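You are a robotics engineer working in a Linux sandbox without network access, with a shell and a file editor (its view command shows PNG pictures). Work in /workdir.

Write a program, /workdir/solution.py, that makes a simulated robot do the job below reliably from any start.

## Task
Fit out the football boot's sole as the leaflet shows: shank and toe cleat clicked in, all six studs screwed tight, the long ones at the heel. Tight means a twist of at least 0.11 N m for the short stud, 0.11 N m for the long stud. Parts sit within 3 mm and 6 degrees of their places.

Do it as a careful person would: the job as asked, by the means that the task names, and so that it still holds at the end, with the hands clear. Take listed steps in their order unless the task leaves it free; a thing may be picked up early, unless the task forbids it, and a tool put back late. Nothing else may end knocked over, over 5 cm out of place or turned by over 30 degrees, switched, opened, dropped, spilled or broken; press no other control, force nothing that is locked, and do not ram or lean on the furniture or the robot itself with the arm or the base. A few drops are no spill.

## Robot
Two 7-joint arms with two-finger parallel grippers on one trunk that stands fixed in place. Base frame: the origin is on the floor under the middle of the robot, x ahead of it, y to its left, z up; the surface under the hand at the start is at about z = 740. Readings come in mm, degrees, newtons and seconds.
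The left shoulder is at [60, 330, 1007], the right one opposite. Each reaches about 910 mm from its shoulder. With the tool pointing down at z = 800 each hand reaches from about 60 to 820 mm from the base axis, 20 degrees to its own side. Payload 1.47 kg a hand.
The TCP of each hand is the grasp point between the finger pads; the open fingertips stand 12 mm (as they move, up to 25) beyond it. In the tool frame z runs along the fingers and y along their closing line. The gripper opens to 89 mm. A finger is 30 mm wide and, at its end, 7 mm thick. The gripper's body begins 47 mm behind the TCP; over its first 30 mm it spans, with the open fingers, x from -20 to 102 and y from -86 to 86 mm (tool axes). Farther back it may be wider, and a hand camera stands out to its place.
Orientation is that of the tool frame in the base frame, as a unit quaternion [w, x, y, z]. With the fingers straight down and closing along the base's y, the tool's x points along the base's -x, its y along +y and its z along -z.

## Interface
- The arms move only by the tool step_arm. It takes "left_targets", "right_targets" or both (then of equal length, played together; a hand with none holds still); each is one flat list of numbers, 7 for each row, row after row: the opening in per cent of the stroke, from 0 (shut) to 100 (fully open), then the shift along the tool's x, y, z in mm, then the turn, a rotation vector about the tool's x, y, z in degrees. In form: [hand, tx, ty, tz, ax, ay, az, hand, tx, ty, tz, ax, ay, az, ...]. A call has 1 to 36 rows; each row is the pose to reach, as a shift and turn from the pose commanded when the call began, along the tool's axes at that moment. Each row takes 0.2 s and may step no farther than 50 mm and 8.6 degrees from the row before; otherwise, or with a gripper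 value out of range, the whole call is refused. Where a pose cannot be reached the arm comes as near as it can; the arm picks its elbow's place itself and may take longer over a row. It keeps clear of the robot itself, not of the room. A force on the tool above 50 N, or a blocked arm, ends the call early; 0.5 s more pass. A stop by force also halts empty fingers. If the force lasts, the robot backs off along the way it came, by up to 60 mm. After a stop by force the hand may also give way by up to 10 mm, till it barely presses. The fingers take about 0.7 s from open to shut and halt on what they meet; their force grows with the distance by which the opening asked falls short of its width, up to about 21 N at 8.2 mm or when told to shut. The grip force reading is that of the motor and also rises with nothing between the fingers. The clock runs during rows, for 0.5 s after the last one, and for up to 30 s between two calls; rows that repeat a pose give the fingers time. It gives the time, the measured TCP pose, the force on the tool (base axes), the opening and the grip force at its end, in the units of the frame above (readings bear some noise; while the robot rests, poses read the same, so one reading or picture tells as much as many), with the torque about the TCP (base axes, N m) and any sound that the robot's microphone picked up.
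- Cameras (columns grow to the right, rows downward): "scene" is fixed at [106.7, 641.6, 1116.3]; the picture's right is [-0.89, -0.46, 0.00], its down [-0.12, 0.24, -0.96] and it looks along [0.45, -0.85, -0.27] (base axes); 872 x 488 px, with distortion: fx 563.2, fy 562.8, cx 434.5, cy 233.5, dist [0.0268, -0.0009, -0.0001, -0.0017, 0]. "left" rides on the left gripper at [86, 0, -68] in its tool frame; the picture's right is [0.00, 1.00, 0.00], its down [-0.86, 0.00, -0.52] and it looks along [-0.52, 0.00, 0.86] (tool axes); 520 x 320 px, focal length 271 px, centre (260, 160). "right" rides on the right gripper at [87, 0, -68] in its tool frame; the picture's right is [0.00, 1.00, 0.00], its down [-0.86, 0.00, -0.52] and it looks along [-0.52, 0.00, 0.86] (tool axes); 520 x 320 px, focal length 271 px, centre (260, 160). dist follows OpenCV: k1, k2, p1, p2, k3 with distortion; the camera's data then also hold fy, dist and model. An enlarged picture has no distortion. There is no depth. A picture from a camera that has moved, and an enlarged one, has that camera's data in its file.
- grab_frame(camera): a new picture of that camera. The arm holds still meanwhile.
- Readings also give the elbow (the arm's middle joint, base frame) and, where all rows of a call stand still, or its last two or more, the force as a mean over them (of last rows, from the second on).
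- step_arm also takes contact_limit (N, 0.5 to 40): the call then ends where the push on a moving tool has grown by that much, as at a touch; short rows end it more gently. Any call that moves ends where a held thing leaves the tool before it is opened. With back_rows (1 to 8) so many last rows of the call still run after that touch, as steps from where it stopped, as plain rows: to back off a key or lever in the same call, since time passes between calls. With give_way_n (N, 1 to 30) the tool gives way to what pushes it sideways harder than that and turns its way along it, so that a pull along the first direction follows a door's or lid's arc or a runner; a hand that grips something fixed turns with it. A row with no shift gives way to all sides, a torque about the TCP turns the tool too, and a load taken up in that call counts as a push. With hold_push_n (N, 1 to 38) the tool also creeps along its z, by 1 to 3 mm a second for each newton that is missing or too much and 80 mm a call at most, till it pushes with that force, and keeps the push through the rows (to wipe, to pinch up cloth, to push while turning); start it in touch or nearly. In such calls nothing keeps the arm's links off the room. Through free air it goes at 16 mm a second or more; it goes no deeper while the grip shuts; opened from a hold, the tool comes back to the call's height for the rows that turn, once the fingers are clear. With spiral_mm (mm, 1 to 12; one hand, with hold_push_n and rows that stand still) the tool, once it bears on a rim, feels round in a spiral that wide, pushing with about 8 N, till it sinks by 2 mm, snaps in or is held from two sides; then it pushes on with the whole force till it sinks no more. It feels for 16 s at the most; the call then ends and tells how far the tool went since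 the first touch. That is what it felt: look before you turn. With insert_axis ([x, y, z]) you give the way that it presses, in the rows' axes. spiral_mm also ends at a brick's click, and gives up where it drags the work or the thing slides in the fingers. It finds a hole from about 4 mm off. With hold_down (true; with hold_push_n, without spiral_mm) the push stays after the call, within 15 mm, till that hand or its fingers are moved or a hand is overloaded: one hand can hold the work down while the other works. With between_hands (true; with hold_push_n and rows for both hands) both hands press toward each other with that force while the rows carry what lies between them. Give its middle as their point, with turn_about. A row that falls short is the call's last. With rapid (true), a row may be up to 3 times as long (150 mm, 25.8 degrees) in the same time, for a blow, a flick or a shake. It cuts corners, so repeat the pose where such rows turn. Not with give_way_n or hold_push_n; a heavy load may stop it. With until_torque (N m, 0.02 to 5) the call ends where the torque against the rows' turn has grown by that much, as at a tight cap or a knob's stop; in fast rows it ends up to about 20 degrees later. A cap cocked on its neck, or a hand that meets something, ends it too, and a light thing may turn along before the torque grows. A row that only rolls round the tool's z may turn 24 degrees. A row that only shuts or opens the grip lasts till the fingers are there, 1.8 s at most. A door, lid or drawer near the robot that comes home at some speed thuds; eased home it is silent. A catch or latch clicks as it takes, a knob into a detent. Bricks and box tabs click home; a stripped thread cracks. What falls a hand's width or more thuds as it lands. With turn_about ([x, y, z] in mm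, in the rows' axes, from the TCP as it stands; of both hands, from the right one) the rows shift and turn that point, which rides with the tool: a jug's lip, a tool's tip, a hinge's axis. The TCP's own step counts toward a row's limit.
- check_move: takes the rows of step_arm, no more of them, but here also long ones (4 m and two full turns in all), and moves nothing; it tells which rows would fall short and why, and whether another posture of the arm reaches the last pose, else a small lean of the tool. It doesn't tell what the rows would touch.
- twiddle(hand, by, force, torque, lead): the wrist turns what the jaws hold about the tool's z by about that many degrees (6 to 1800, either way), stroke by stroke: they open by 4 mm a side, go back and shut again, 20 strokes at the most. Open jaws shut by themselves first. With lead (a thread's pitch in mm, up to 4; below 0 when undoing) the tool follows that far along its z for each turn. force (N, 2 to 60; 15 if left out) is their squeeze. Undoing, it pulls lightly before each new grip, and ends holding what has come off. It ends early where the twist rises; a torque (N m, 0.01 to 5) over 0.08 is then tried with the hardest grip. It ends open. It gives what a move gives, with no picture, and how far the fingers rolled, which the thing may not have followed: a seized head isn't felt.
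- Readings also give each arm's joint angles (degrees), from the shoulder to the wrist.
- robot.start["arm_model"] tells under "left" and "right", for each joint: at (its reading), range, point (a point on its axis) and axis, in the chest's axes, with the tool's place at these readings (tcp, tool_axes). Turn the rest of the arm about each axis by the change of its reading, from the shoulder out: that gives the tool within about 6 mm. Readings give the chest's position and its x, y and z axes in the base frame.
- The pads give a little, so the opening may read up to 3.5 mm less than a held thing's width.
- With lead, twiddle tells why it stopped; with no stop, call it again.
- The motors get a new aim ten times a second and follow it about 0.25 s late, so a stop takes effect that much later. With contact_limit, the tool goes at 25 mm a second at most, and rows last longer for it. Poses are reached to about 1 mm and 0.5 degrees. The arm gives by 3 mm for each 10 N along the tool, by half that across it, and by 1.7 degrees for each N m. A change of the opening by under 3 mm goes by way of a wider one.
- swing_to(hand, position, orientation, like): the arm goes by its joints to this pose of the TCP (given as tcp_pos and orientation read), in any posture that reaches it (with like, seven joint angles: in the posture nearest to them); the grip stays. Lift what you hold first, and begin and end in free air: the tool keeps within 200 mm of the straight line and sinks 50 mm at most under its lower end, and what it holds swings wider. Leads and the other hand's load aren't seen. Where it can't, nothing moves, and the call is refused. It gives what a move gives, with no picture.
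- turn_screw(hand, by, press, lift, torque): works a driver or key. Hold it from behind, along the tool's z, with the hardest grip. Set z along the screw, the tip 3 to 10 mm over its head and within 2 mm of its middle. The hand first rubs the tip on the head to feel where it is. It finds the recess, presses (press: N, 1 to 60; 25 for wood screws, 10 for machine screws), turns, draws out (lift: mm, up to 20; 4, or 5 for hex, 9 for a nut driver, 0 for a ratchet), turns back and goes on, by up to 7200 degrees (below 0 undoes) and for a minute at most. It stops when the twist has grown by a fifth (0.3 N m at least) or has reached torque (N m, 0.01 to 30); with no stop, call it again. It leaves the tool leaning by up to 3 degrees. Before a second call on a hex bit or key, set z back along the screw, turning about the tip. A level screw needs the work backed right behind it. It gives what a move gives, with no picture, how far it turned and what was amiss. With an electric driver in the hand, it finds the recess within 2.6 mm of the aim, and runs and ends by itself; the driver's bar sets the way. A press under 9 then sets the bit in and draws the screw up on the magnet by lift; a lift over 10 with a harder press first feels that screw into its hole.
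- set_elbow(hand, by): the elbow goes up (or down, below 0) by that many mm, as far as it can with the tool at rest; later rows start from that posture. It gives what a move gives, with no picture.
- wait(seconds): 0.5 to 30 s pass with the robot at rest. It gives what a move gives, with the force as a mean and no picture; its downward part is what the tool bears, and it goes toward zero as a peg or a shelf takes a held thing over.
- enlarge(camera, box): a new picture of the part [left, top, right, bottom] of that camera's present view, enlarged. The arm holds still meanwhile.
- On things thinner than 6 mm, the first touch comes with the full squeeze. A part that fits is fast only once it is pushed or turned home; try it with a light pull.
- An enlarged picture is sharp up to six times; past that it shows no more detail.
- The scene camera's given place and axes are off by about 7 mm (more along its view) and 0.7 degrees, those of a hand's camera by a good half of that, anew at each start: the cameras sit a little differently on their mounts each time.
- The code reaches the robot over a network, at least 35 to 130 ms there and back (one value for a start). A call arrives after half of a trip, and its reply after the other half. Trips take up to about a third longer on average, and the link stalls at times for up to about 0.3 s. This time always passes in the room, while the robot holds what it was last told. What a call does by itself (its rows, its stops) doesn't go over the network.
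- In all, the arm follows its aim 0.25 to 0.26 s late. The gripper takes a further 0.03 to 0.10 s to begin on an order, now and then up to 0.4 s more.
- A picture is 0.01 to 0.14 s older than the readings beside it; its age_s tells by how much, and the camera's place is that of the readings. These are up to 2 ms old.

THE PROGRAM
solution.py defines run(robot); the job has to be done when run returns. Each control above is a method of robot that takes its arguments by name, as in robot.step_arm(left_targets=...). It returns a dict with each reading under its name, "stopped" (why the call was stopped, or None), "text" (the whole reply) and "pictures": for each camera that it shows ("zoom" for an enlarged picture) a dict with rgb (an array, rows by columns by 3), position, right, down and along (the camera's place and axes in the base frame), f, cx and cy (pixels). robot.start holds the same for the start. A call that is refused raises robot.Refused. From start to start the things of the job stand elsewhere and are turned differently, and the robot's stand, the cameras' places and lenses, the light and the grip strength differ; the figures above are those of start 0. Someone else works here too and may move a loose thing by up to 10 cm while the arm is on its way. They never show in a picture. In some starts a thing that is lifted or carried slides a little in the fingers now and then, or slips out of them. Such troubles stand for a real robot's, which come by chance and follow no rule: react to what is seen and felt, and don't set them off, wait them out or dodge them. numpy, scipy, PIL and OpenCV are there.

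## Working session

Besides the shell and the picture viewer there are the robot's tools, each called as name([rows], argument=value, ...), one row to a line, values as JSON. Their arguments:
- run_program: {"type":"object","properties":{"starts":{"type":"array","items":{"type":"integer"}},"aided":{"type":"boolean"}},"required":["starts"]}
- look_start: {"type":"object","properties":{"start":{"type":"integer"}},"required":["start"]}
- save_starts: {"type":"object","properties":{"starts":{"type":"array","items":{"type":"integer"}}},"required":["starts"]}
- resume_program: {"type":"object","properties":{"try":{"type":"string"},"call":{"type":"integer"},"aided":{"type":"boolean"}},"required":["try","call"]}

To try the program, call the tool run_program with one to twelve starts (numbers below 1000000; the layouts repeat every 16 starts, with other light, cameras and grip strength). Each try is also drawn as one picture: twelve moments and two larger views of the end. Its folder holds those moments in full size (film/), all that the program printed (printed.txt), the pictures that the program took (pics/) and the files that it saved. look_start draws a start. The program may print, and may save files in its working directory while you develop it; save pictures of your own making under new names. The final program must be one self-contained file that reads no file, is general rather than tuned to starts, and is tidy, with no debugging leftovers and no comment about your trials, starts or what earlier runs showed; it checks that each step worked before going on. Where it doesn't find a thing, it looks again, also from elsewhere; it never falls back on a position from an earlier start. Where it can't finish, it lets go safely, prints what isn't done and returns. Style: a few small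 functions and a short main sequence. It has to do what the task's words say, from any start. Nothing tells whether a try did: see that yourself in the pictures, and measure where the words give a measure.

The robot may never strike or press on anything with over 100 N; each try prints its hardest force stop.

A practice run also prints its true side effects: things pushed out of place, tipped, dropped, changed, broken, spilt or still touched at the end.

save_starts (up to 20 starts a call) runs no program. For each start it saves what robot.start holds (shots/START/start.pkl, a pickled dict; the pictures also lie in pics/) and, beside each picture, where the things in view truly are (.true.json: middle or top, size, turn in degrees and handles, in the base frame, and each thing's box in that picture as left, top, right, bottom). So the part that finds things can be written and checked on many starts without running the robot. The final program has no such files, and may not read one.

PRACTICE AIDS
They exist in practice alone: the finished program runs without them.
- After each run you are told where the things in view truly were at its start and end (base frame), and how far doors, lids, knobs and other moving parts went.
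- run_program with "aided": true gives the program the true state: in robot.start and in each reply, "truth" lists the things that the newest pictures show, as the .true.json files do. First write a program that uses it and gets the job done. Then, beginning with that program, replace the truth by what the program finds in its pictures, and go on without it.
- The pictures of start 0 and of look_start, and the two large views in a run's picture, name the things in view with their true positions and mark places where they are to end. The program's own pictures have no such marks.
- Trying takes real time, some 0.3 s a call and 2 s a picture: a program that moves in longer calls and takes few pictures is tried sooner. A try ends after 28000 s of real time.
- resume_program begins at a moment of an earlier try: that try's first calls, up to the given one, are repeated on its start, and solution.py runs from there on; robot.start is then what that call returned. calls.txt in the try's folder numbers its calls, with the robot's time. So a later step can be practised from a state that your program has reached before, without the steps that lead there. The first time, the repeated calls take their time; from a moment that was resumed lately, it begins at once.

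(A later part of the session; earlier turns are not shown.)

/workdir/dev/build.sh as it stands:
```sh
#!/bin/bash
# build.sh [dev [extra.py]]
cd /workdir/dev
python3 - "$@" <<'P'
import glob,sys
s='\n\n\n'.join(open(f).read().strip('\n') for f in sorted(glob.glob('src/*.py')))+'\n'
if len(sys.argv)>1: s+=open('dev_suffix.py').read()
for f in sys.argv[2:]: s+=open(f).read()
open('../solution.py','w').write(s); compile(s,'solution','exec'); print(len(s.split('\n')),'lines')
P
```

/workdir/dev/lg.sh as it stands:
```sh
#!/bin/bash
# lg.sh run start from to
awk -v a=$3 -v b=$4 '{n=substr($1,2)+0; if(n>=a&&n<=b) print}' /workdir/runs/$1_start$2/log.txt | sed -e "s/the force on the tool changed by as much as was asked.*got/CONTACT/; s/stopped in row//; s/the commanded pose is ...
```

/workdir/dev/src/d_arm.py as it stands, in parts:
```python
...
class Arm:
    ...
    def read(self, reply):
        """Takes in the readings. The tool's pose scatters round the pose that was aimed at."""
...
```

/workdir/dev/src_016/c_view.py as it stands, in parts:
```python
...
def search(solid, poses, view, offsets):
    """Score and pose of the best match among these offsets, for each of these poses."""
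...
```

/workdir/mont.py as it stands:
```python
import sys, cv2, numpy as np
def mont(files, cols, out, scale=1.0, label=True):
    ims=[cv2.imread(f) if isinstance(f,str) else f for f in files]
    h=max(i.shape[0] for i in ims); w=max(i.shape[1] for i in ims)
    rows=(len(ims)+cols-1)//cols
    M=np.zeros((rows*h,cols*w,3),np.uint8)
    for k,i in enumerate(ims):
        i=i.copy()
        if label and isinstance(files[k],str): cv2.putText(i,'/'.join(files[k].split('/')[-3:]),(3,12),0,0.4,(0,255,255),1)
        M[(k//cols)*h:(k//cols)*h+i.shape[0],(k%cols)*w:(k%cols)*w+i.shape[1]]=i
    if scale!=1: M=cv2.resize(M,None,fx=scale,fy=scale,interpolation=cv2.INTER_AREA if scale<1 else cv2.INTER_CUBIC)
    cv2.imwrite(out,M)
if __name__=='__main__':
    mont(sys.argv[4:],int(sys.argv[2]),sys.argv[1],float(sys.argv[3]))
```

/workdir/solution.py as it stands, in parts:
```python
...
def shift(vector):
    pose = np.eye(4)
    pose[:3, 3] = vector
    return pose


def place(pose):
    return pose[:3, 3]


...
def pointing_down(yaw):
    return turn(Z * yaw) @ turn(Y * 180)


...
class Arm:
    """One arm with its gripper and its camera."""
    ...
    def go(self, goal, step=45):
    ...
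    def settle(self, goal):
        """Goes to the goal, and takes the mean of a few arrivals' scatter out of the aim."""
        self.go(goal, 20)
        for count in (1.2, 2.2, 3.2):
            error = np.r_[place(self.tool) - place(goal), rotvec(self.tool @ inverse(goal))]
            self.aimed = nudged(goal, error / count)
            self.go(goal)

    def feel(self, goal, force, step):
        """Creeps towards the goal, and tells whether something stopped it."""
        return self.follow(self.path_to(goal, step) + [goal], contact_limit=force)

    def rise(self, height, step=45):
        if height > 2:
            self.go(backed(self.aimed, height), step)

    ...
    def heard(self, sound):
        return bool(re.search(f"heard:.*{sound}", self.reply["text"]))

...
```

```bash
cd /workdir && python3 - <<'P'
import glob,re,numpy as np
num=lambda s:[float(x) for x in re.findall(r'-?\d+\.?\d*',s)]
rows=[]
for d in sorted(glob.glob('runs/01[367]_start*')):
    L=open(d+'/log.txt').read().split('\n'); b=[l for l in L if '] boot' in l]
    if not b: continue
    bo=np.array(num(b[0].split('boot')[1])[:3])
    for i,l in enumerate(L):
        if 'on sole heel bridge True' in l:
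            pl=[x for x in L[:i] if 'plan heel bridge' in x][-1]; st=[x for x in L[:i] if 'step_arm' in x and ('contact_limit' in x or 'spiral' in x)][-1]
            m=re.search(r'\} (\[.*?\]) F (\[.*?\]) gap (\S+)',st); pop=any('pop' in x for x in L[i-3:i])
            print(d[5:],(np.array(num(m[1]))-bo*[1,1,0]).round(1),'bz',bo[2],m[3],re.search(r'(left|right) cost \S+ (tilt \S+)',pl).group(1,2),re.search(r'side.*w \S+',pl)[0],'spiral' if 'spiral' in st else '','POP' if pop else '')
    for l in L:
        if 'twiddle' in l and d>'runs/016':
            p=np.array(num(re.search(r'\} (\[.*?\])',l)[1])); r=re.search(r'rolled: (\S+?)\'',l)
            if r: rows.append((p[2]-bo[2]-170.7,float(r[1]),'torque asked' in l,p[2],bo[2]))
rows=np.array(rows)
for name,m in (('full',rows[:,1]>=539),('torque',rows[:,2]>0)): print(name,m.sum(),np.percentile(rows[m,0],[0,5,25,50,75,95,100]).round(1),np.percentile(rows[m,3],[0,5,25,50,75,95,100]).round(1),np.percentile(rows[m,1],[5,50,95]))
print(np.percentile(rows[:,4],[0,25,50,75,100]))
P
grep -n "twiddle" runs/017_start32/calls.txt | head -3; sed -n '/^39[4-9]/p' runs/017_start32/calls.txt | cut -c1-200
```

```text
013_start0 [  1.8 107.5 902.3] bz 740.4 20.9 ('left', 'tilt 0->0') side -0 depth 2.0 w 20.8/35  
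013_start1 [  2.6 108.7 901.5] bz 740.3 20.8 ('left', 'tilt 0->0') side 0 depth 2.0 w 20.8/35 spiral 
013_start10 [-3.000e-01  1.067e+02  9.032e+02] bz 740.2 20.6 ('left', 'tilt 20->20') side -11 depth 2.0 w 20.8/35  
013_start12 [  1.4 107.4 902.5] bz 740.0 20.9 ('left', 'tilt 0->0') side 0 depth 2.0 w 20.8/35  
013_start4 [  1.5 107.3 902.6] bz 740.5 20.8 ('left', 'tilt 0->0') side -0 depth 2.0 w 20.8/35  
013_start5 [  2.3 107.5 902.2] bz 740.3 20.9 ('left', 'tilt 0->0') side -0 depth 2.0 w 20.8/35  
013_start6 [  6.1 107.5 902.4] bz 740.4 20.9 ('left', 'tilt 0->0') side 4 depth 2.0 w 20.8/35  
013_start9 [  2.3 106.6 902.6] bz 740.1 20.9 ('left', 'tilt 0->0') side -0 depth 2.0 w 20.8/35  
016_start13 [9.000e-01 1.077e+02 9.019e+02] bz 740.4 20.8 ('left', 'tilt 0->0') side -0 depth 3.0 w 20.8/35 spiral 
016_start14 [  1.9 106.7 902.4] bz 740.2 20.8 ('left', 'tilt 0->0') side -0 depth 3.0 w 20.8/35  
016_start15 [  3.1 107.  902.3] bz 740.3 20.8 ('left', 'tilt 0->0') side 0 depth 3.0 w 20.8/35  
016_start17 [  1.9 107.  902.4] bz 740.2 20.6 ('left', 'tilt 0->0') side 0 depth 3.0 w 20.8/35  
016_start18 [  1.5 106.7 902.5] bz 740.1 20.9 ('left', 'tilt 0->0') side -0 depth 3.0 w 20.8/35  
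016_start28 [  1.4 108.1 901.4] bz 739.9 20.5 ('left', 'tilt 0->0') side -0 depth 3.0 w 20.8/35 spiral 
016_start3 [  2.7 107.8 901.7] bz 740.4 20.9 ('left', 'tilt 0->0') side 0 depth 3.0 w 20.8/35 spiral 
016_start4 [  3.  107.5 902.3] bz 739.8 20.9 ('left', 'tilt 0->0') side -0 depth 3.0 w 20.8/35  
016_start5 [4.000e-01 1.070e+02 9.023e+02] bz 740.0 20.7 ('left', 'tilt 0->0') side 0 depth 3.0 w 20.8/35  
016_start7 [  9.3 106.9 902.4] bz 740.5 20.7 ('left', 'tilt 10->10') side 11 depth 2.0 w 20.8/35  
016_start8 [  1.1 108.1 901.2] bz 740.4 20.7 ('left', 'tilt 0->0') side -0 depth 3.0 w 20.8/35 spiral 
017_start11 [  1.7 107.3 902.6] bz 740.4 20.9 ('left', 'tilt 0->0') side -0 depth 3.0 w 20.8/35  POP
017_start13 [3.000e-01 1.083e+02 9.013e+02] bz 739.9 20.7 ('left', 'tilt 0->0') side -0 depth 3.0 w 20.8/35 spiral 
017_start19 [  1.2 108.5 901.1] bz 740.3 20.9 ('left', 'tilt 0->0') side 0 depth 3.0 w 20.8/35 spiral POP
017_start22 [-3.000e-01  1.078e+02  9.017e+02] bz 740.0 21.3 ('left', 'tilt 0->0') side 0 depth 3.0 w 20.8/35 spiral 
017_start23 [  5.3 106.6 903.9] bz 740.1 20.9 ('left', 'tilt 20->20') side 11 depth 2.0 w 20.8/35  
017_start24 [  3.9 106.7 902.4] bz 740.6 20.7 ('left', 'tilt 0->0') side -0 depth 3.0 w 20.8/35  
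017_start26 [  2.1 108.6 901.5] bz 740.1 21.0 ('left', 'tilt 0->0') side -0 depth 3.0 w 20.8/35 spiral 
017_start27 [  2.7 106.6 902.6] bz 740.2 20.8 ('left', 'tilt 0->0') side -0 depth 3.0 w 20.8/35  
017_start3 [  3.  107.4 902.8] bz 740.5 20.5 ('left', 'tilt 0->0') side -0 depth 3.0 w 20.8/35  
017_start32 [  1.8 107.6 902.3] bz 740.2 20.9 ('left', 'tilt 0->0') side -0 depth 3.0 w 20.8/35  
017_start37 [ -6.  107.7 902.1] bz 740.2 21.1 ('left', 'tilt 0->0') side -8 depth 3.0 w 20.8/35  
017_start8 [  2.8 108.4 901.5] bz 740.2 20.7 ('left', 'tilt 0->0') side -0 depth 3.0 w 20.8/35 spiral 
full 376 [-4.1 -2.2 -1.7 -1.2 -0.8 -0.1  1.2] [906.6 908.6 909.2 909.7 910.1 910.9 912.3] [540. 540. 540.]
torque 127 [-2.5 -1.6 -0.9 -0.7 -0.2  0.2  0.6] [908.2 909.2 909.9 910.3 910.6 911.  911.4] [255. 271. 282.]
[739.8 740.1 740.2 740.3 740.6]
256:256 503.5 s twiddle
261:261 544.6 s twiddle
266:266 585.9 s twiddle
394 1070.8 s step_arm
395 1072.3 s step_arm
396 1073.3 s step_arm
397 1074.3 s step_arm
398 1075.2 s step_arm
399 1100.3 s twiddle
```

```bash
cd /workdir && cp solution.py dev/sol_017.py && dev/lg.sh 017 11 85 95 200; cat > dev/e20.py <<'P'


def run(robot):
    arms = left, right = Arm(robot, "left"), Arm(robot, "right")
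    left.other, right.other = right, left
    arm = left; B = np.array([593, -21, 0.]); side = 1.85 - 7.8
    def probe(d, y, gap=21):
        tool = shift(B + [side - d - 7 - gap / 2, y, 886 + 25.1]) @ pointing_down(90)
        arm.opening = gap
        arm.go(shift(Z * 12) @ tool); arm.settle(shift(Z * 4) @ tool)
        st = arm.feel(shift(Z * -14) @ tool, 3, 0.7)
        p = place(arm.tool) - B
        print(f'd {d} y {y}: real d {side - 7 - arm.gap / 2 - p[0]:.1f} y {p[1]:.1f} tip z {p[2] - 25.1:.1f} F', arm.reply['left_force'], bool(st), arm.heard('pop'), flush=True)
        arm.go(shift(Z * 12) @ tool)
    arm.rise(40)
    for d in (-3, -1, 0.5, 1.5, 2.5, 3.5, 4.5, 5.5, 6.5, 8): probe(d, 63)
    for over in (2, 4, 6, 8, 11): probe(2.5, 41 + over - 15)
P
dev/build.sh dev e20.py
```

```text
[89 176s] left {'contact_limit': 6} [595.1, 41.9, 904.6] F [1.5, 0.4, -0.2] gap 15.9 ['heard: snap', " 16 (left hand): CONTACT"]
[89 176s] lowered, off [ 0.2 0.5 -0.2]
[92 179s] on sole shank True score 0.80 off [-0.2 0.5 0. ] yaw -0.1 | true [595, 42, 879] y90 t0
[92 179s] DONE shank real 429
[92 179s] plan toe cleat at [694.9 130.1 749.4] y124 t0 left cost 3.2 tilt 10->10 roll [ 10. 41. -48.]->[-8. 57. 44.] side -0 depth 3.0 w 11.7/26 to [591.1 -77.1 882.4] y180 t0 0s
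[95 183s] identify [694.9 130.1 749.4] -> toe cleat 0.77 [695.1 131.1 749.4] y124 t0 | true [696, 131, 747] y-146 t0 1s
[95 183s] plan toe cleat at [695.1 131.1 749.4] y124 t0 left cost 2.7 tilt 10->10 roll [ 10. 41. -48.]->[-8. 57. 44.] side -0 depth 3.0 w 11.7/26 to [591.1 -77.1 882.4] y180 t0 0s
1335 lines
```

resume_program(try="017_start11", call=92, aided=true)

```text
start 11: the program ran to its end; ended at 342 s after 106 calls; force stops 0; side effects: none; picture: runs/018_start11/film.png
truly, at the start (base frame, mm): forefoot rail middle [472.0, 196.0, 744.0], turned -39.0 degrees; forefoot rail middle [716.0, 9.0, 744.0], turned 178.0 degrees; heel bridge middle [549.0, 265.0, 744.0], turned -85.0 degrees; arch shank middle [661.0, 194.0, 746.0], turned 109.0 degrees; toe cleat middle [696.0, 131.0, 747.0], turned -146.0 degrees; short stud middle [449.0, -60.0, 750.0], turned -39.0 degrees; short stud middle [541.0, -271.0, 760.0], turned -73.0 degrees; short stud middle [657.0, -128.0, 750.0], turned -92.0 degrees; short stud middle [703.0, -123.0, 750.0], turned 53.0 degrees; long stud middle [541.0, -225.0, 762.0], turned -22.0 degrees; long stud middle [706.0, -270.0, 752.0], turned 55.0 degrees
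truly, at the end (base frame, mm): forefoot rail middle [472.0, 196.0, 744.0], turned -39.0 degrees; forefoot rail middle [716.0, 9.0, 744.0], turned 178.0 degrees; heel bridge middle [549.0, 265.0, 744.0], turned -85.0 degrees; arch shank middle [595.0, 42.0, 879.0], turned 90.0 degrees; toe cleat middle [696.0, 131.0, 747.0], turned -146.0 degrees; short stud middle [449.0, -60.0, 750.0], turned -39.0 degrees; short stud middle [541.0, -271.0, 760.0], turned -73.0 degrees; short stud middle [657.0, -128.0, 750.0], turned -92.0 degrees; short stud middle [703.0, -123.0, 750.0], turned 53.0 degrees; long stud middle [541.0, -225.0, 762.0], turned -22.0 degrees; long stud middle [706.0, -270.0, 752.0], turned 55.0 degrees; leaflet middle [883.0, 37.0, 873.0], turned -91.0 degrees
d -3 y 63: real d -2.6 y 62.5 tip z 885.3 F [0.6, 0.5, 1.0] True False
d -1 y 63: real d -0.3 y 62.8 tip z 884.4 F [-0.3, 0.0, 1.0] True False
d 0.5 y 63: real d 0.3 y 63.5 tip z 882.3 F [-0.2, 0.1, -0.8] True False
d 1.5 y 63: real d 1.3 y 62.6 tip z 877.4 F [0.6, -0.8, 0.8] True False
d 2.5 y 63: real d 2.7 y 63.1 tip z 877.2 F [0.7, -0.1, -0.3] True False
d 3.5 y 63: real d 3.9 y 62.7 tip z 877.3 F [0.2, -0.1, 0.6] True False
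d 4.5 y 63: real d 4.3 y 62.9 tip z 877.5 F [-0.7, 0.1, 1.3] True False
d 5.5 y 63: real d 5.6 y 62.8 tip z 877.2 F [-0.3, 1.0, 0.1] True False
d 6.5 y 63: real d 7.3 y 62.8 tip z 873.1 F [0.7, -0.6, -0.1] True False
d 8 y 63: real d 8.3 y 62.3 tip z 873.2 F [-0.2, 1.2, 2.0] False False
d 2.5 y 28: real d 2.1 y 28.5 tip z 875.3 F [-0.5, 0.1, -0.1] True False
d 2.5 y 30: real d 3.1 y 29.3 tip z 874.4 F [-1.1, 0.1, 0.8] True False
d 2.5 y 32: real d 3.5 y 32.2 tip z 873.0 F [-0.4, -0.3, 2.8] False False
d 2.5 y 34: real d 3.4 y 33.5 tip z 873.1 F [0.7, 0.2, -0.1] True False
d 2.5 y 37: real d 2.5 y 35.6 tip z 875.6 F [0.9, -0.3, 1.0] True False
```

```bash
cd /workdir; for a in "24 330 378" "3 345 362" "3 395 436" "3 500 556"; do echo "=== $a"; set -- $a; dev/lg.sh 017 $1 $2 $3 250 | cut -c1-250; done; awk '$1>=340 && $1<=378' runs/017_start3/joints.txt
```

```text
=== 24 330 378
[330 686s] on sole short stud True score 0.64 off [-0.1 -0.5 0. ] yaw 30.6 | true [467, 5, 889] y90 t0
[336 721s] left twiddle {'by': 540} [467.2, 5.5, 909.8] F [-0.8, 0.3, 0] gap 25.8 ['fingers rolled: 540.0', 'strokes: 4']
[341 762s] left twiddle {'by': 540} [467.5, 5.1, 910.3] F [-1.2, -0.8, 0.2] gap 25.8 ['fingers rolled: 540.0', 'strokes: 4']
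[346 802s] left twiddle {'by': 540} [467.6, 5, 910.3] F [0.3, 0.4, 0.4] gap 25.8 ['fingers rolled: 540.0', 'strokes: 4']
[351 842s] left twiddle {'by': 540} [467.8, 6.2, 919.5] F [-1.2, 0.7, 1.6] gap 0.0 ['fingers rolled: 331.0', 'strokes: 3', 'stopped: the grip shut on nothing']
[352 844s] tighten FAILED: the fingers lost the short stud
[358 856s] on sole short stud True score 0.63 off [-0.3 0.1 0. ] yaw 69.8 | true [467, 5, 885] y-51 t0
[364 874s] left twiddle {'by': 540} [468.1, 4.3, 910.9] F [-1.3, 1, 0] gap 26.2 ['fingers rolled: 2.0', 'strokes: 2', 'stopped: TORQUE']
[369 889s] left twiddle {'by': 540} [467.8, 4.6, 910.4] F [-0.4, 0.2, -0.7] gap 26.2 ['fingers rolled: 2.0', 'strokes: 2', 'stopped: TORQUE']
[371 891s] on sole short stud True score 0.63 off [-0.1 0.3 0. ] yaw 48.6 | true [467, 5, 885] y-71 t0
[371 891s] DONE short stud real 1198
[371 891s] plan short stud at [536.2 41.7 750.1] y49 t0 left cost 6.3 tilt 30->30 roll [32. 60. 46.]->[ 3. 93. 5.] side -8 depth 3.0 w 16.8/31 to [418.5 53.2 889.7] y-30 t0 1s
[374 898s] identify [536.2 41.7 750.1] -> short stud 0.61 [537.1 43. 750.1] y49 t0 | true [537, 43, 750] y-12 t0 1s
[374 898s] plan short stud at [537.1 43. 750.1] y49 t0 left cost 5.8 tilt 30->30 roll [32. 60. 46.]->[ 3. 93. 5.] side -8 depth 3.0 w 16.8/31 to [418.5 53.2 889.7] y-30 t0 1s
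=== 3 345 362
[353 967s] picked gap 19.9 of 19.4
[357 976s] right {} [324.1, 99.8, 915.8] F [-0.4, 0.1, -0.1] gap 19.9 ['right hand out of reach, approached as far as the arm can: row 2 (row 2: the arm would meet the other arm; short by 41.0 mm and 0.0 degrees)']
[359 978s] right {} [324, 99.9, 916.1] F [0.1, 0.5, -0.5] gap 19.9 ['right hand out of reach, approached as far as the arm can: row 1 (row 1: the arm would meet the other arm; short by 42.0 mm and 0.0 degrees)']
[360 980s] put_down FAILED: the right arm fell short
=== 3 395 436
[397 1084s] picked gap 19.3 of 19.4
[406 1101s] right {'contact_limit': 3} [329.2, -195.8, 772.4] F [1.1, -0.7, 0.5] gap 19.3 [" 16 (right hand): CONTACT"]
[406 1101s] lowered, off [-1.3 1. -0.7]
[409 1104s] identify [ 333. -201. 749.1] -> short stud 0.56 [ 330.9 -198.3 749.2] y32 t39 | true [331, -199, 749] y157 t38 1s
[409 1104s] plan short stud at [ 330.9 -198.3 749.2] y32 t39 right cost 4.9 tilt 20->19 roll [-34. 34. -37.]->[ 24. 51. -95.] side -4 depth 3.0 w 19.4/33 to [468.5 3. 889.6] y60 t0 1s
[414 1117s] identify [ 330.9 -198.3 749.2] -> short stud 0.66 [ 331.3 -199.6 749.2] y30 t39 | true [331, -199, 749] y157 t38 1s
[414 1117s] plan short stud at [ 331.3 -199.6 749.2] y30 t39 right cost 4.5 tilt 20->19 roll [-35. 34. -38.]->[ 24. 51. -95.] side -4 depth 3.0 w 19.4/33 to [468.5 3. 889.6] y60 t0 1s
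[423 1130s] picked gap 20.1 of 19.4
[427 1135s] in hand short stud score 0.43 slide [ 0.8 0. -2.4] pitch 4.9 gap 20.1 used False expected [467.7 2.4 908.3] y60 t0 | true [467, 3, 909] y-174 t6
[432 1144s] right {'contact_limit': 6} [457.7, 9.3, 908.4] F [-3, -4.2, 1.1] gap 19.6 [" 17 (right hand): CONTACT"]
[432 1144s] lowered, off [-0.3 0.1 -0.3]
[433 1161s] right {spiral} [456.8, 9.3, 906.5] F [12.5, 12.8, 4.4] gap 19.6 [' [-0.9, -0.3, -2]']
=== 3 500 556
[504 1446s] picked gap 19.5 of 19.4
[513 1464s] left {'contact_limit': 3} [329.6, -30.9, 772.2] F [-0.4, -0.3, -0.2] gap 19.5 [" 13 (left hand): CONTACT"]
[513 1464s] lowered, off [ 1.1 -2.1 -0.7]
[516 1467s] identify [333. -21. 749.1] -> short stud 0.59 [333.4 -24.5 749.2] y150 t39 | true [334, -24, 749] y23 t38 1s
[516 1467s] plan short stud at [333.4 -24.5 749.2] y150 t39 left cost 5.2 tilt 0->39 roll [ -0. 30. -69.]->[41. 69. 57.] side -8 depth 3.0 w 19.4/33 to [517.5 2.9 889.6] y-30 t0 1s
[521 1479s] identify [333.4 -24.5 749.2] -> short stud 0.54 [333.4 -24.5 749.2] y149 t39 | true [334, -24, 749] y23 t38 1s
[521 1479s] plan short stud at [333.4 -24.5 749.2] y149 t39 left cost 4.7 tilt 0->39 roll [ -0. 30. -69.]->[41. 69. 57.] side -8 depth 3.0 w 19.4/33 to [517.5 2.9 889.6] y-30 t0 1s
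[530 1494s] picked gap 19.6 of 19.4
[535 1503s] in hand short stud score 0.46 slide [ 1.8 0. -2.3] pitch -4.1 gap 19.6 used False expected [517. 4.6 913.2] y-30 t0 | true [517, 4, 913] y-149 t3
[540 1511s] left {'contact_limit': 6} [521.9, 10.1, 910.1] F [0.7, 0.3, -0.7] gap 19.2 [" 14 (left hand): CONTACT"]
[540 1511s] lowered, off [-0.1 -0.5 -0.1]
[541 1528s] left {spiral} [521.3, 11.9, 909.1] F [16.9, -8.4, 5.8] gap 17.3 [' [-0.5, 1.3, -0.9]']
[546 1534s] on sole short stud False score 0.17 off [4.5 6. 0. ] yaw -3.0 | true [487, 6, 882] y103 t102
[550 1543s] on sole short stud False score 0.32 off [ 6.3 -2.9 0. ] yaw 44.4 | true [487, 6, 882] y103 t102
[551 1543s] identify ['short stud'] [517.5 2.9 889.6] -> none best 0.45 | true [487, 6, 882] y103 t102 5s
[554 1550s] identify [501.8 -2.3 881.5] -> short stud 0.53 [486.6 7. 881.8] y81 t101 | true [487, 6, 882] y103 t102 4s
[554 1550s] hunt True
[554 1550s] plan FAILED: the fingers cannot get at the short stud
343 right [324.    6.8 832.6] tilt 0 [ 39.   4.  13. 137.  -1.  39. -97.] [ 108. -275. 1296.]
345 right [323.1   6.4 831.6] tilt 0 [ 39.   4.  13. 137.  -1.  39. -98.] [ 111. -273. 1297.]
360 right [324.   99.9 916.1] tilt 49 [ 55.  22.  25. 107. -54.  83. 133.] [ 131. -191. 1262.]
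362 right [ 484.3 -526.4 1050.5] tilt 0 [ 42.  -6. -64. 106.  -5.  77.   5.] [  87. -365. 1302.]
366 right [327.3   2.9 791.1] tilt 0 [ 28.  11.  23. 138.  -8.  32. -94.] [ 141. -265. 1286.]
376 right [ 482.5 -532.  1048.4] tilt 0 [-22.  -2.  -4. 106.   0.  76.  -0.] [  99. -347. 1301.]
378 left [460.    8.1 974.7] tilt 0 [ 16.   9.  24. 106.  -4.  66.   3.] [ 143.  282. 1290.]
```

```bash
cd /workdir && python3 - <<'P'
import glob,re,numpy as np
num=lambda s:[float(x) for x in re.findall(r'-?\d+\.?\d*',s)]
n=0; msgs={}
for d in sorted(glob.glob('runs/01[367]_start*')):
    if d.endswith('016_start8'): continue
    L=open(d+'/log.txt').read().split('\n')
    for i,l in enumerate(L):
        if 'spiral_mm' in l:
            pl=[x for x in L[:i] if ' plan ' in x][-1]; F=np.array(num(re.search(r'F (\[.*?\])',l)[1])); res=[x for x in L[i:] if 'on sole' in x or 'FAILED' in x][:1]
            ih=[x for x in L[:i] if 'in hand' in x][-1]; lo=L[i-1].split('off')[-1]
            n+=1; m=re.sub(r'[-\d.]+','',l[l.find('gap'):])[:200]; msgs[m]=msgs.get(m,0)+1
            if np.hypot(*F[:2])>4 or 'True' not in res[0]:
                print(d[5:],l.split()[0],re.search(r'plan (.*?) at',pl)[1],re.search(r't\d+ (left|right)',pl)[0],re.search(r'tilt \S+',pl)[0],'F',F,'gap',re.search(r'gap (\S+)',ih)[1],re.search(r'gap (\S+)',l)[1],'low',lo,re.search(r'touch: (\[.*?\])',l)[1] if 'touch: ' in l else '', 'SANK' if 'sank' in l else '', re.search(r'(True|False|FAILED)',res[0])[0], 'true tilt',ih.split()[-1])
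print(n)
for m,c in msgs.items(): print(c,m)
P
```

```text
013_start12 [367 short stud t0 left tilt 20->20 F [-4.3  2.6  9.7] gap 16.6 16.6 low  [ 0.6 -0.3] [-0.5, 0.2, -0.3]  True true tilt t1
013_start12 [416 long stud t0 right tilt 0->0 F [ 3.8 -4.1  7.9] gap 16.9 17.2 low  [ 0.1 -0.3] [-1.0, -0.5, -1.4]  True true tilt t1
013_start12 [490 long stud t39 left tilt 10->29 F [-4.9  2.2 10.4] gap 20.1 19.1 low  [-0.3  0.1] [-0.3, -0.5, -1.1]  True true tilt t4
013_start2 [182 heel bridge t0 left tilt 0->0 F [-5.1 -4.9 10.1] gap 20.8 21.4 low  [-0.1  0.1] [1.3, 1.2, -1.0]  FAILED true tilt t0
013_start5 [448 long stud t39 right tilt 0->39 F [0.5 3.6 7.4] gap 19.9 16.9 low  [ 0.6 -0.1] [0.4, 0.0, -0.5]  FAILED true tilt t4
016_start13 [219 heel bridge t0 left tilt 0->0 F [ 2.8 -5.9  6.2] gap 21.4 20.8 low  [1.  0.6 2.8] [-1.6, 0.3, -0.5]  True true tilt t0
016_start17 [157 forefoot rail t0 right tilt 0->0 F [ 6.5 -9.9 10.1] gap 20.5 20.5 low  [-0.7 -0.4  4.7] [0.6, 0.1, -0.1]  True true tilt t0
016_start17 [483 long stud t0 right tilt 0->0 F [  5.2 -12.5   9. ] gap 16.8 16.8 low  [-0.2 -0.9  0.1] [0.0, 0.0, -1.4]  True true tilt t1
016_start28 [91 shank t0 left tilt 0->0 F [-0.6 -0.9  1.1] gap 16.1 16.1 low  [-0.8 -0.2  2.5] [1.1, 1.3, -1.0] SANK FAILED true tilt t0
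016_start28 [214 heel bridge t0 left tilt 0->0 F [ 3.5 -2.6  3.9] gap 20.5 20.5 low  [-0.3  0.3  3.9] [-1.1, 0.6, -0.6]  True true tilt t0
016_start3 [215 heel bridge t0 left tilt 0->0 F [-14.3   8.2  13.2] gap 21.2 20.9 low  [ 0.6 -0.2  2.9] [-0.2, 0.8, -0.6]  True true tilt t0
016_start5 [407 short stud t39 left tilt 0->39 F [8.7 5.7 6. ] gap 19.6 16.9 low  [ 0.4 -0.6  1.9] [-1.1, 2.5, -0.8]  True true tilt t3
016_start7 [119 toe cleat t0 left tilt 20->20 F [ 0.1 -1.   1. ] gap 12.0 12.0 low  [-0.1  0.5  1. ] [-1.7, 0.6, 0.5] SANK FAILED true tilt t0
017_start11 [303 short stud t0 right tilt 10->10 F [-7.1 -3.9 12.6] gap 17.2 16.8 low  [ 0.1 -0.1  0.2] [1.0, 0.9, -2.6]  True true tilt t3
017_start13 [481 long stud t0 right tilt 10->10 F [ 5.8 -0.5  4.7] gap 16.9 16.9 low  [0.4 0.  0.5] [-0.6, 0.0, -1.4]  True true tilt t0
017_start13 [555 long stud t39 left tilt 20->19 F [-3.2  4.7 13. ] gap 19.5 19.1 low  [0.8 0.4 0.1] [0.3, -0.3, -2.4]  True true tilt t1
017_start19 [410 short stud t39 left tilt 20->19 F [-0.6 -4.8  6.2] gap 19.6 16.6 low  [-0.8  1.4 -0.3] [-1.8, 2.3, -1.3]  True true tilt t2
017_start22 [187 heel bridge t0 left tilt 0->0 F [18.3  6.7  3.2] gap 20.6 21.3 low  [0.3 0.2 2.6] [-2.1, 0.8, -0.4]  True true tilt t0
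017_start23 [144 forefoot rail t0 right tilt 0->0 F [-3.6 -5.2  9.1] gap 20.9 20.9 low  [ 1.  -0.3  5.5] [-0.8, 0.7, -0.2]  True true tilt t1
017_start23 [290 short stud t0 right tilt 0->0 F [ 4.8 -7.6  7.3] gap 17.2 16.8 low  [-0.4 -0.   0. ] [-0.4, 0.0, -1.3]  True true tilt t0
017_start24 [393 short stud t0 left tilt 30->30 F [-5.2  4.9 12.9] gap 16.8 17.0 low  [ 0.5 -0.3  0. ] [-0.6, 0.1, -1.4]  True true tilt t1
017_start3 [433 short stud t39 right tilt 20->19 F [12.5 12.8  4.4] gap 20.1 19.6 low  [-0.3  0.1 -0.3] [-0.9, -0.3, -2.0]  True true tilt t6
017_start3 [541 short stud t39 left tilt 0->39 F [16.9 -8.4  5.8] gap 19.6 17.3 low  [-0.1 -0.5 -0.1] [-0.5, 1.3, -0.9]  False true tilt t3
017_start32 [341 short stud t0 right tilt 10->10 F [  4.1 -10.7   8.3] gap 16.9 16.9 low  [0.7 0.5 0. ] [-0.5, 0.2, -1.5]  True true tilt t1
017_start37 [484 long stud t39 right tilt 0->39 F [4.4 3.1 6.7] gap 17.1 17.0 low  [-0.3  0.7 -1.1] [6.0, -1.0, -2.3]  True true tilt t6
017_start8 [306 short stud t0 left tilt 30->30 F [-10.7  -4.9   7.8] gap 17.3 16.6 low  [ 0.6 -0.5 -0.1] [-0.2, 0.2, -1.3]  True true tilt t1
205
113 gap  ['the right tool went since the first touch: [, , ]', 'stopped in row  (right hand): it sank and bears again, or is held from two sides; the commanded pose is now the measured one']
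15 gap  ['the left tool went since the first touch: [, , ]', 'heard: snap', 'stopped in row  (left hand): it sank and bears again, or is held from two sides; the commanded pose is now the measured one']
40 gap  ['the left tool went since the first touch: [, , ]', 'stopped in row  (left hand): it sank and bears again, or is held from two sides; the commanded pose is now the measured one']
15 gap  ['the left tool went since the first touch: [, , ]']
20 gap  ['the right tool went since the first touch: [, , ]']
2 gap  ['the right tool went since the first touch: [, , ]', 'heard: snap', 'stopped in row  (right hand): it sank and bears again, or is held from two sides; the commanded pose is now the measured one'
```

```bash
cd /workdir && python3 mont.py m1.png 3 0.8 runs/017_start3/v535.png runs/017_start3/v546.png runs/017_start3/v550.png runs/017_start3/v554.png runs/017_start3/v427.png runs/017_start3/v521.png; grep -n "^54[0-6] " runs/017_start3/calls.txt; grep "^\[54[0-6] " runs/017_start3/log.txt | cut -c1-420
```

```text
540:540 1511.0 s step_arm
541:541 1528.2 s step_arm
542:542 1530.0 s step_arm
543:543 1531.7 s step_arm
544:544 1533.1 s step_arm
545:545 1534.1 s step_arm
546:546 1534.1 s enlarge
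[540 1511s]     left step_arm {'contact_limit': 6} [521.9, 10.1, 910.1] F [0.7, 0.3, -0.7] gap 19.2 ["stopped in row 14 (left hand): the force on the tool changed by as much as was asked; the commanded pose now lies on the row's line, as far along as the tool got"]
[540 1511s]   lowered, off [-0.1 -0.5 -0.1]
[541 1528s]     left step_arm {'hold_push_n': 10, 'spiral_mm': 4} [521.3, 11.9, 909.1] F [16.9, -8.4, 5.8] gap 17.3 ['the left tool went since the first touch: [-0.5, 1.3, -0.9]']
[546 1534s]   on sole short stud False score 0.17 off [4.5 6.  0. ] yaw -3.0 | true [487.0, 6.0, 882.0] y103 t102
```

```bash
cd /workdir; ls dev dev/src; wc -l dev/src/*; cat dev/build.sh
```

```text
dev:
004_start0_cal.pkl
004_start8_cal.pkl
build.sh
dev_suffix.py
e1.py
e2.py
e20.py
e3.py
e4.py
e5.py
e6.py
h.py
lg.sh
lib0.py
lib1.py
mc0.pkl
mc8.pkl
o1.txt
o2.txt
sm.py
sol_017.py
src
src_013
src_016
sub.py
t1.py
t10.py
t11.py
t12.py
t13.py
t14.py
t15.py
t16.py
t17.py
t18.py
t19.py
t2.py
t20.py
t21.py
t22.py
t23.py
t24.py
t25.py
t26.py
t27.py
t28.py
t29.py
t3.py
t30.py
t31.py
t32.py
t33.py
t34.py
t35.py
t4.py
t40.py
t41.py
t42.py
t43.py
t44.py
t45.py
t46.py
t5.py
t6.py
t7.py
t8.py
t9.py
u.py
u1.pkl
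u2.pkl
v.py
x1.py
x2.py
x3.py

dev/src:
a_geometry.py
b_models.py
c_view.py
d_arm.py
e_boot.py
f_bench.py
g_plan.py
h_hands.py
  168 dev/src/a_geometry.py
  111 dev/src/b_models.py
  144 dev/src/c_view.py
  192 dev/src/d_arm.py
   80 dev/src/e_boot.py
  174 dev/src/f_bench.py
  125 dev/src/g_plan.py
  240 dev/src/h_hands.py
 1234 total
#!/bin/bash
# build.sh [dev [extra.py]]
cd /workdir/dev
python3 - "$@" <<'P'
import glob,sys
s='\n\n\n'.join(open(f).read().strip('\n') for f in sorted(glob.glob('src/*.py')))+'\n'
if len(sys.argv)>1: s+=open('dev_suffix.py').read()
for f in sys.argv[2:]: s+=open(f).read()
open('../solution.py','w').write(s); compile(s,'solution','exec'); print(len(s.split('\n')),'lines')
P
```

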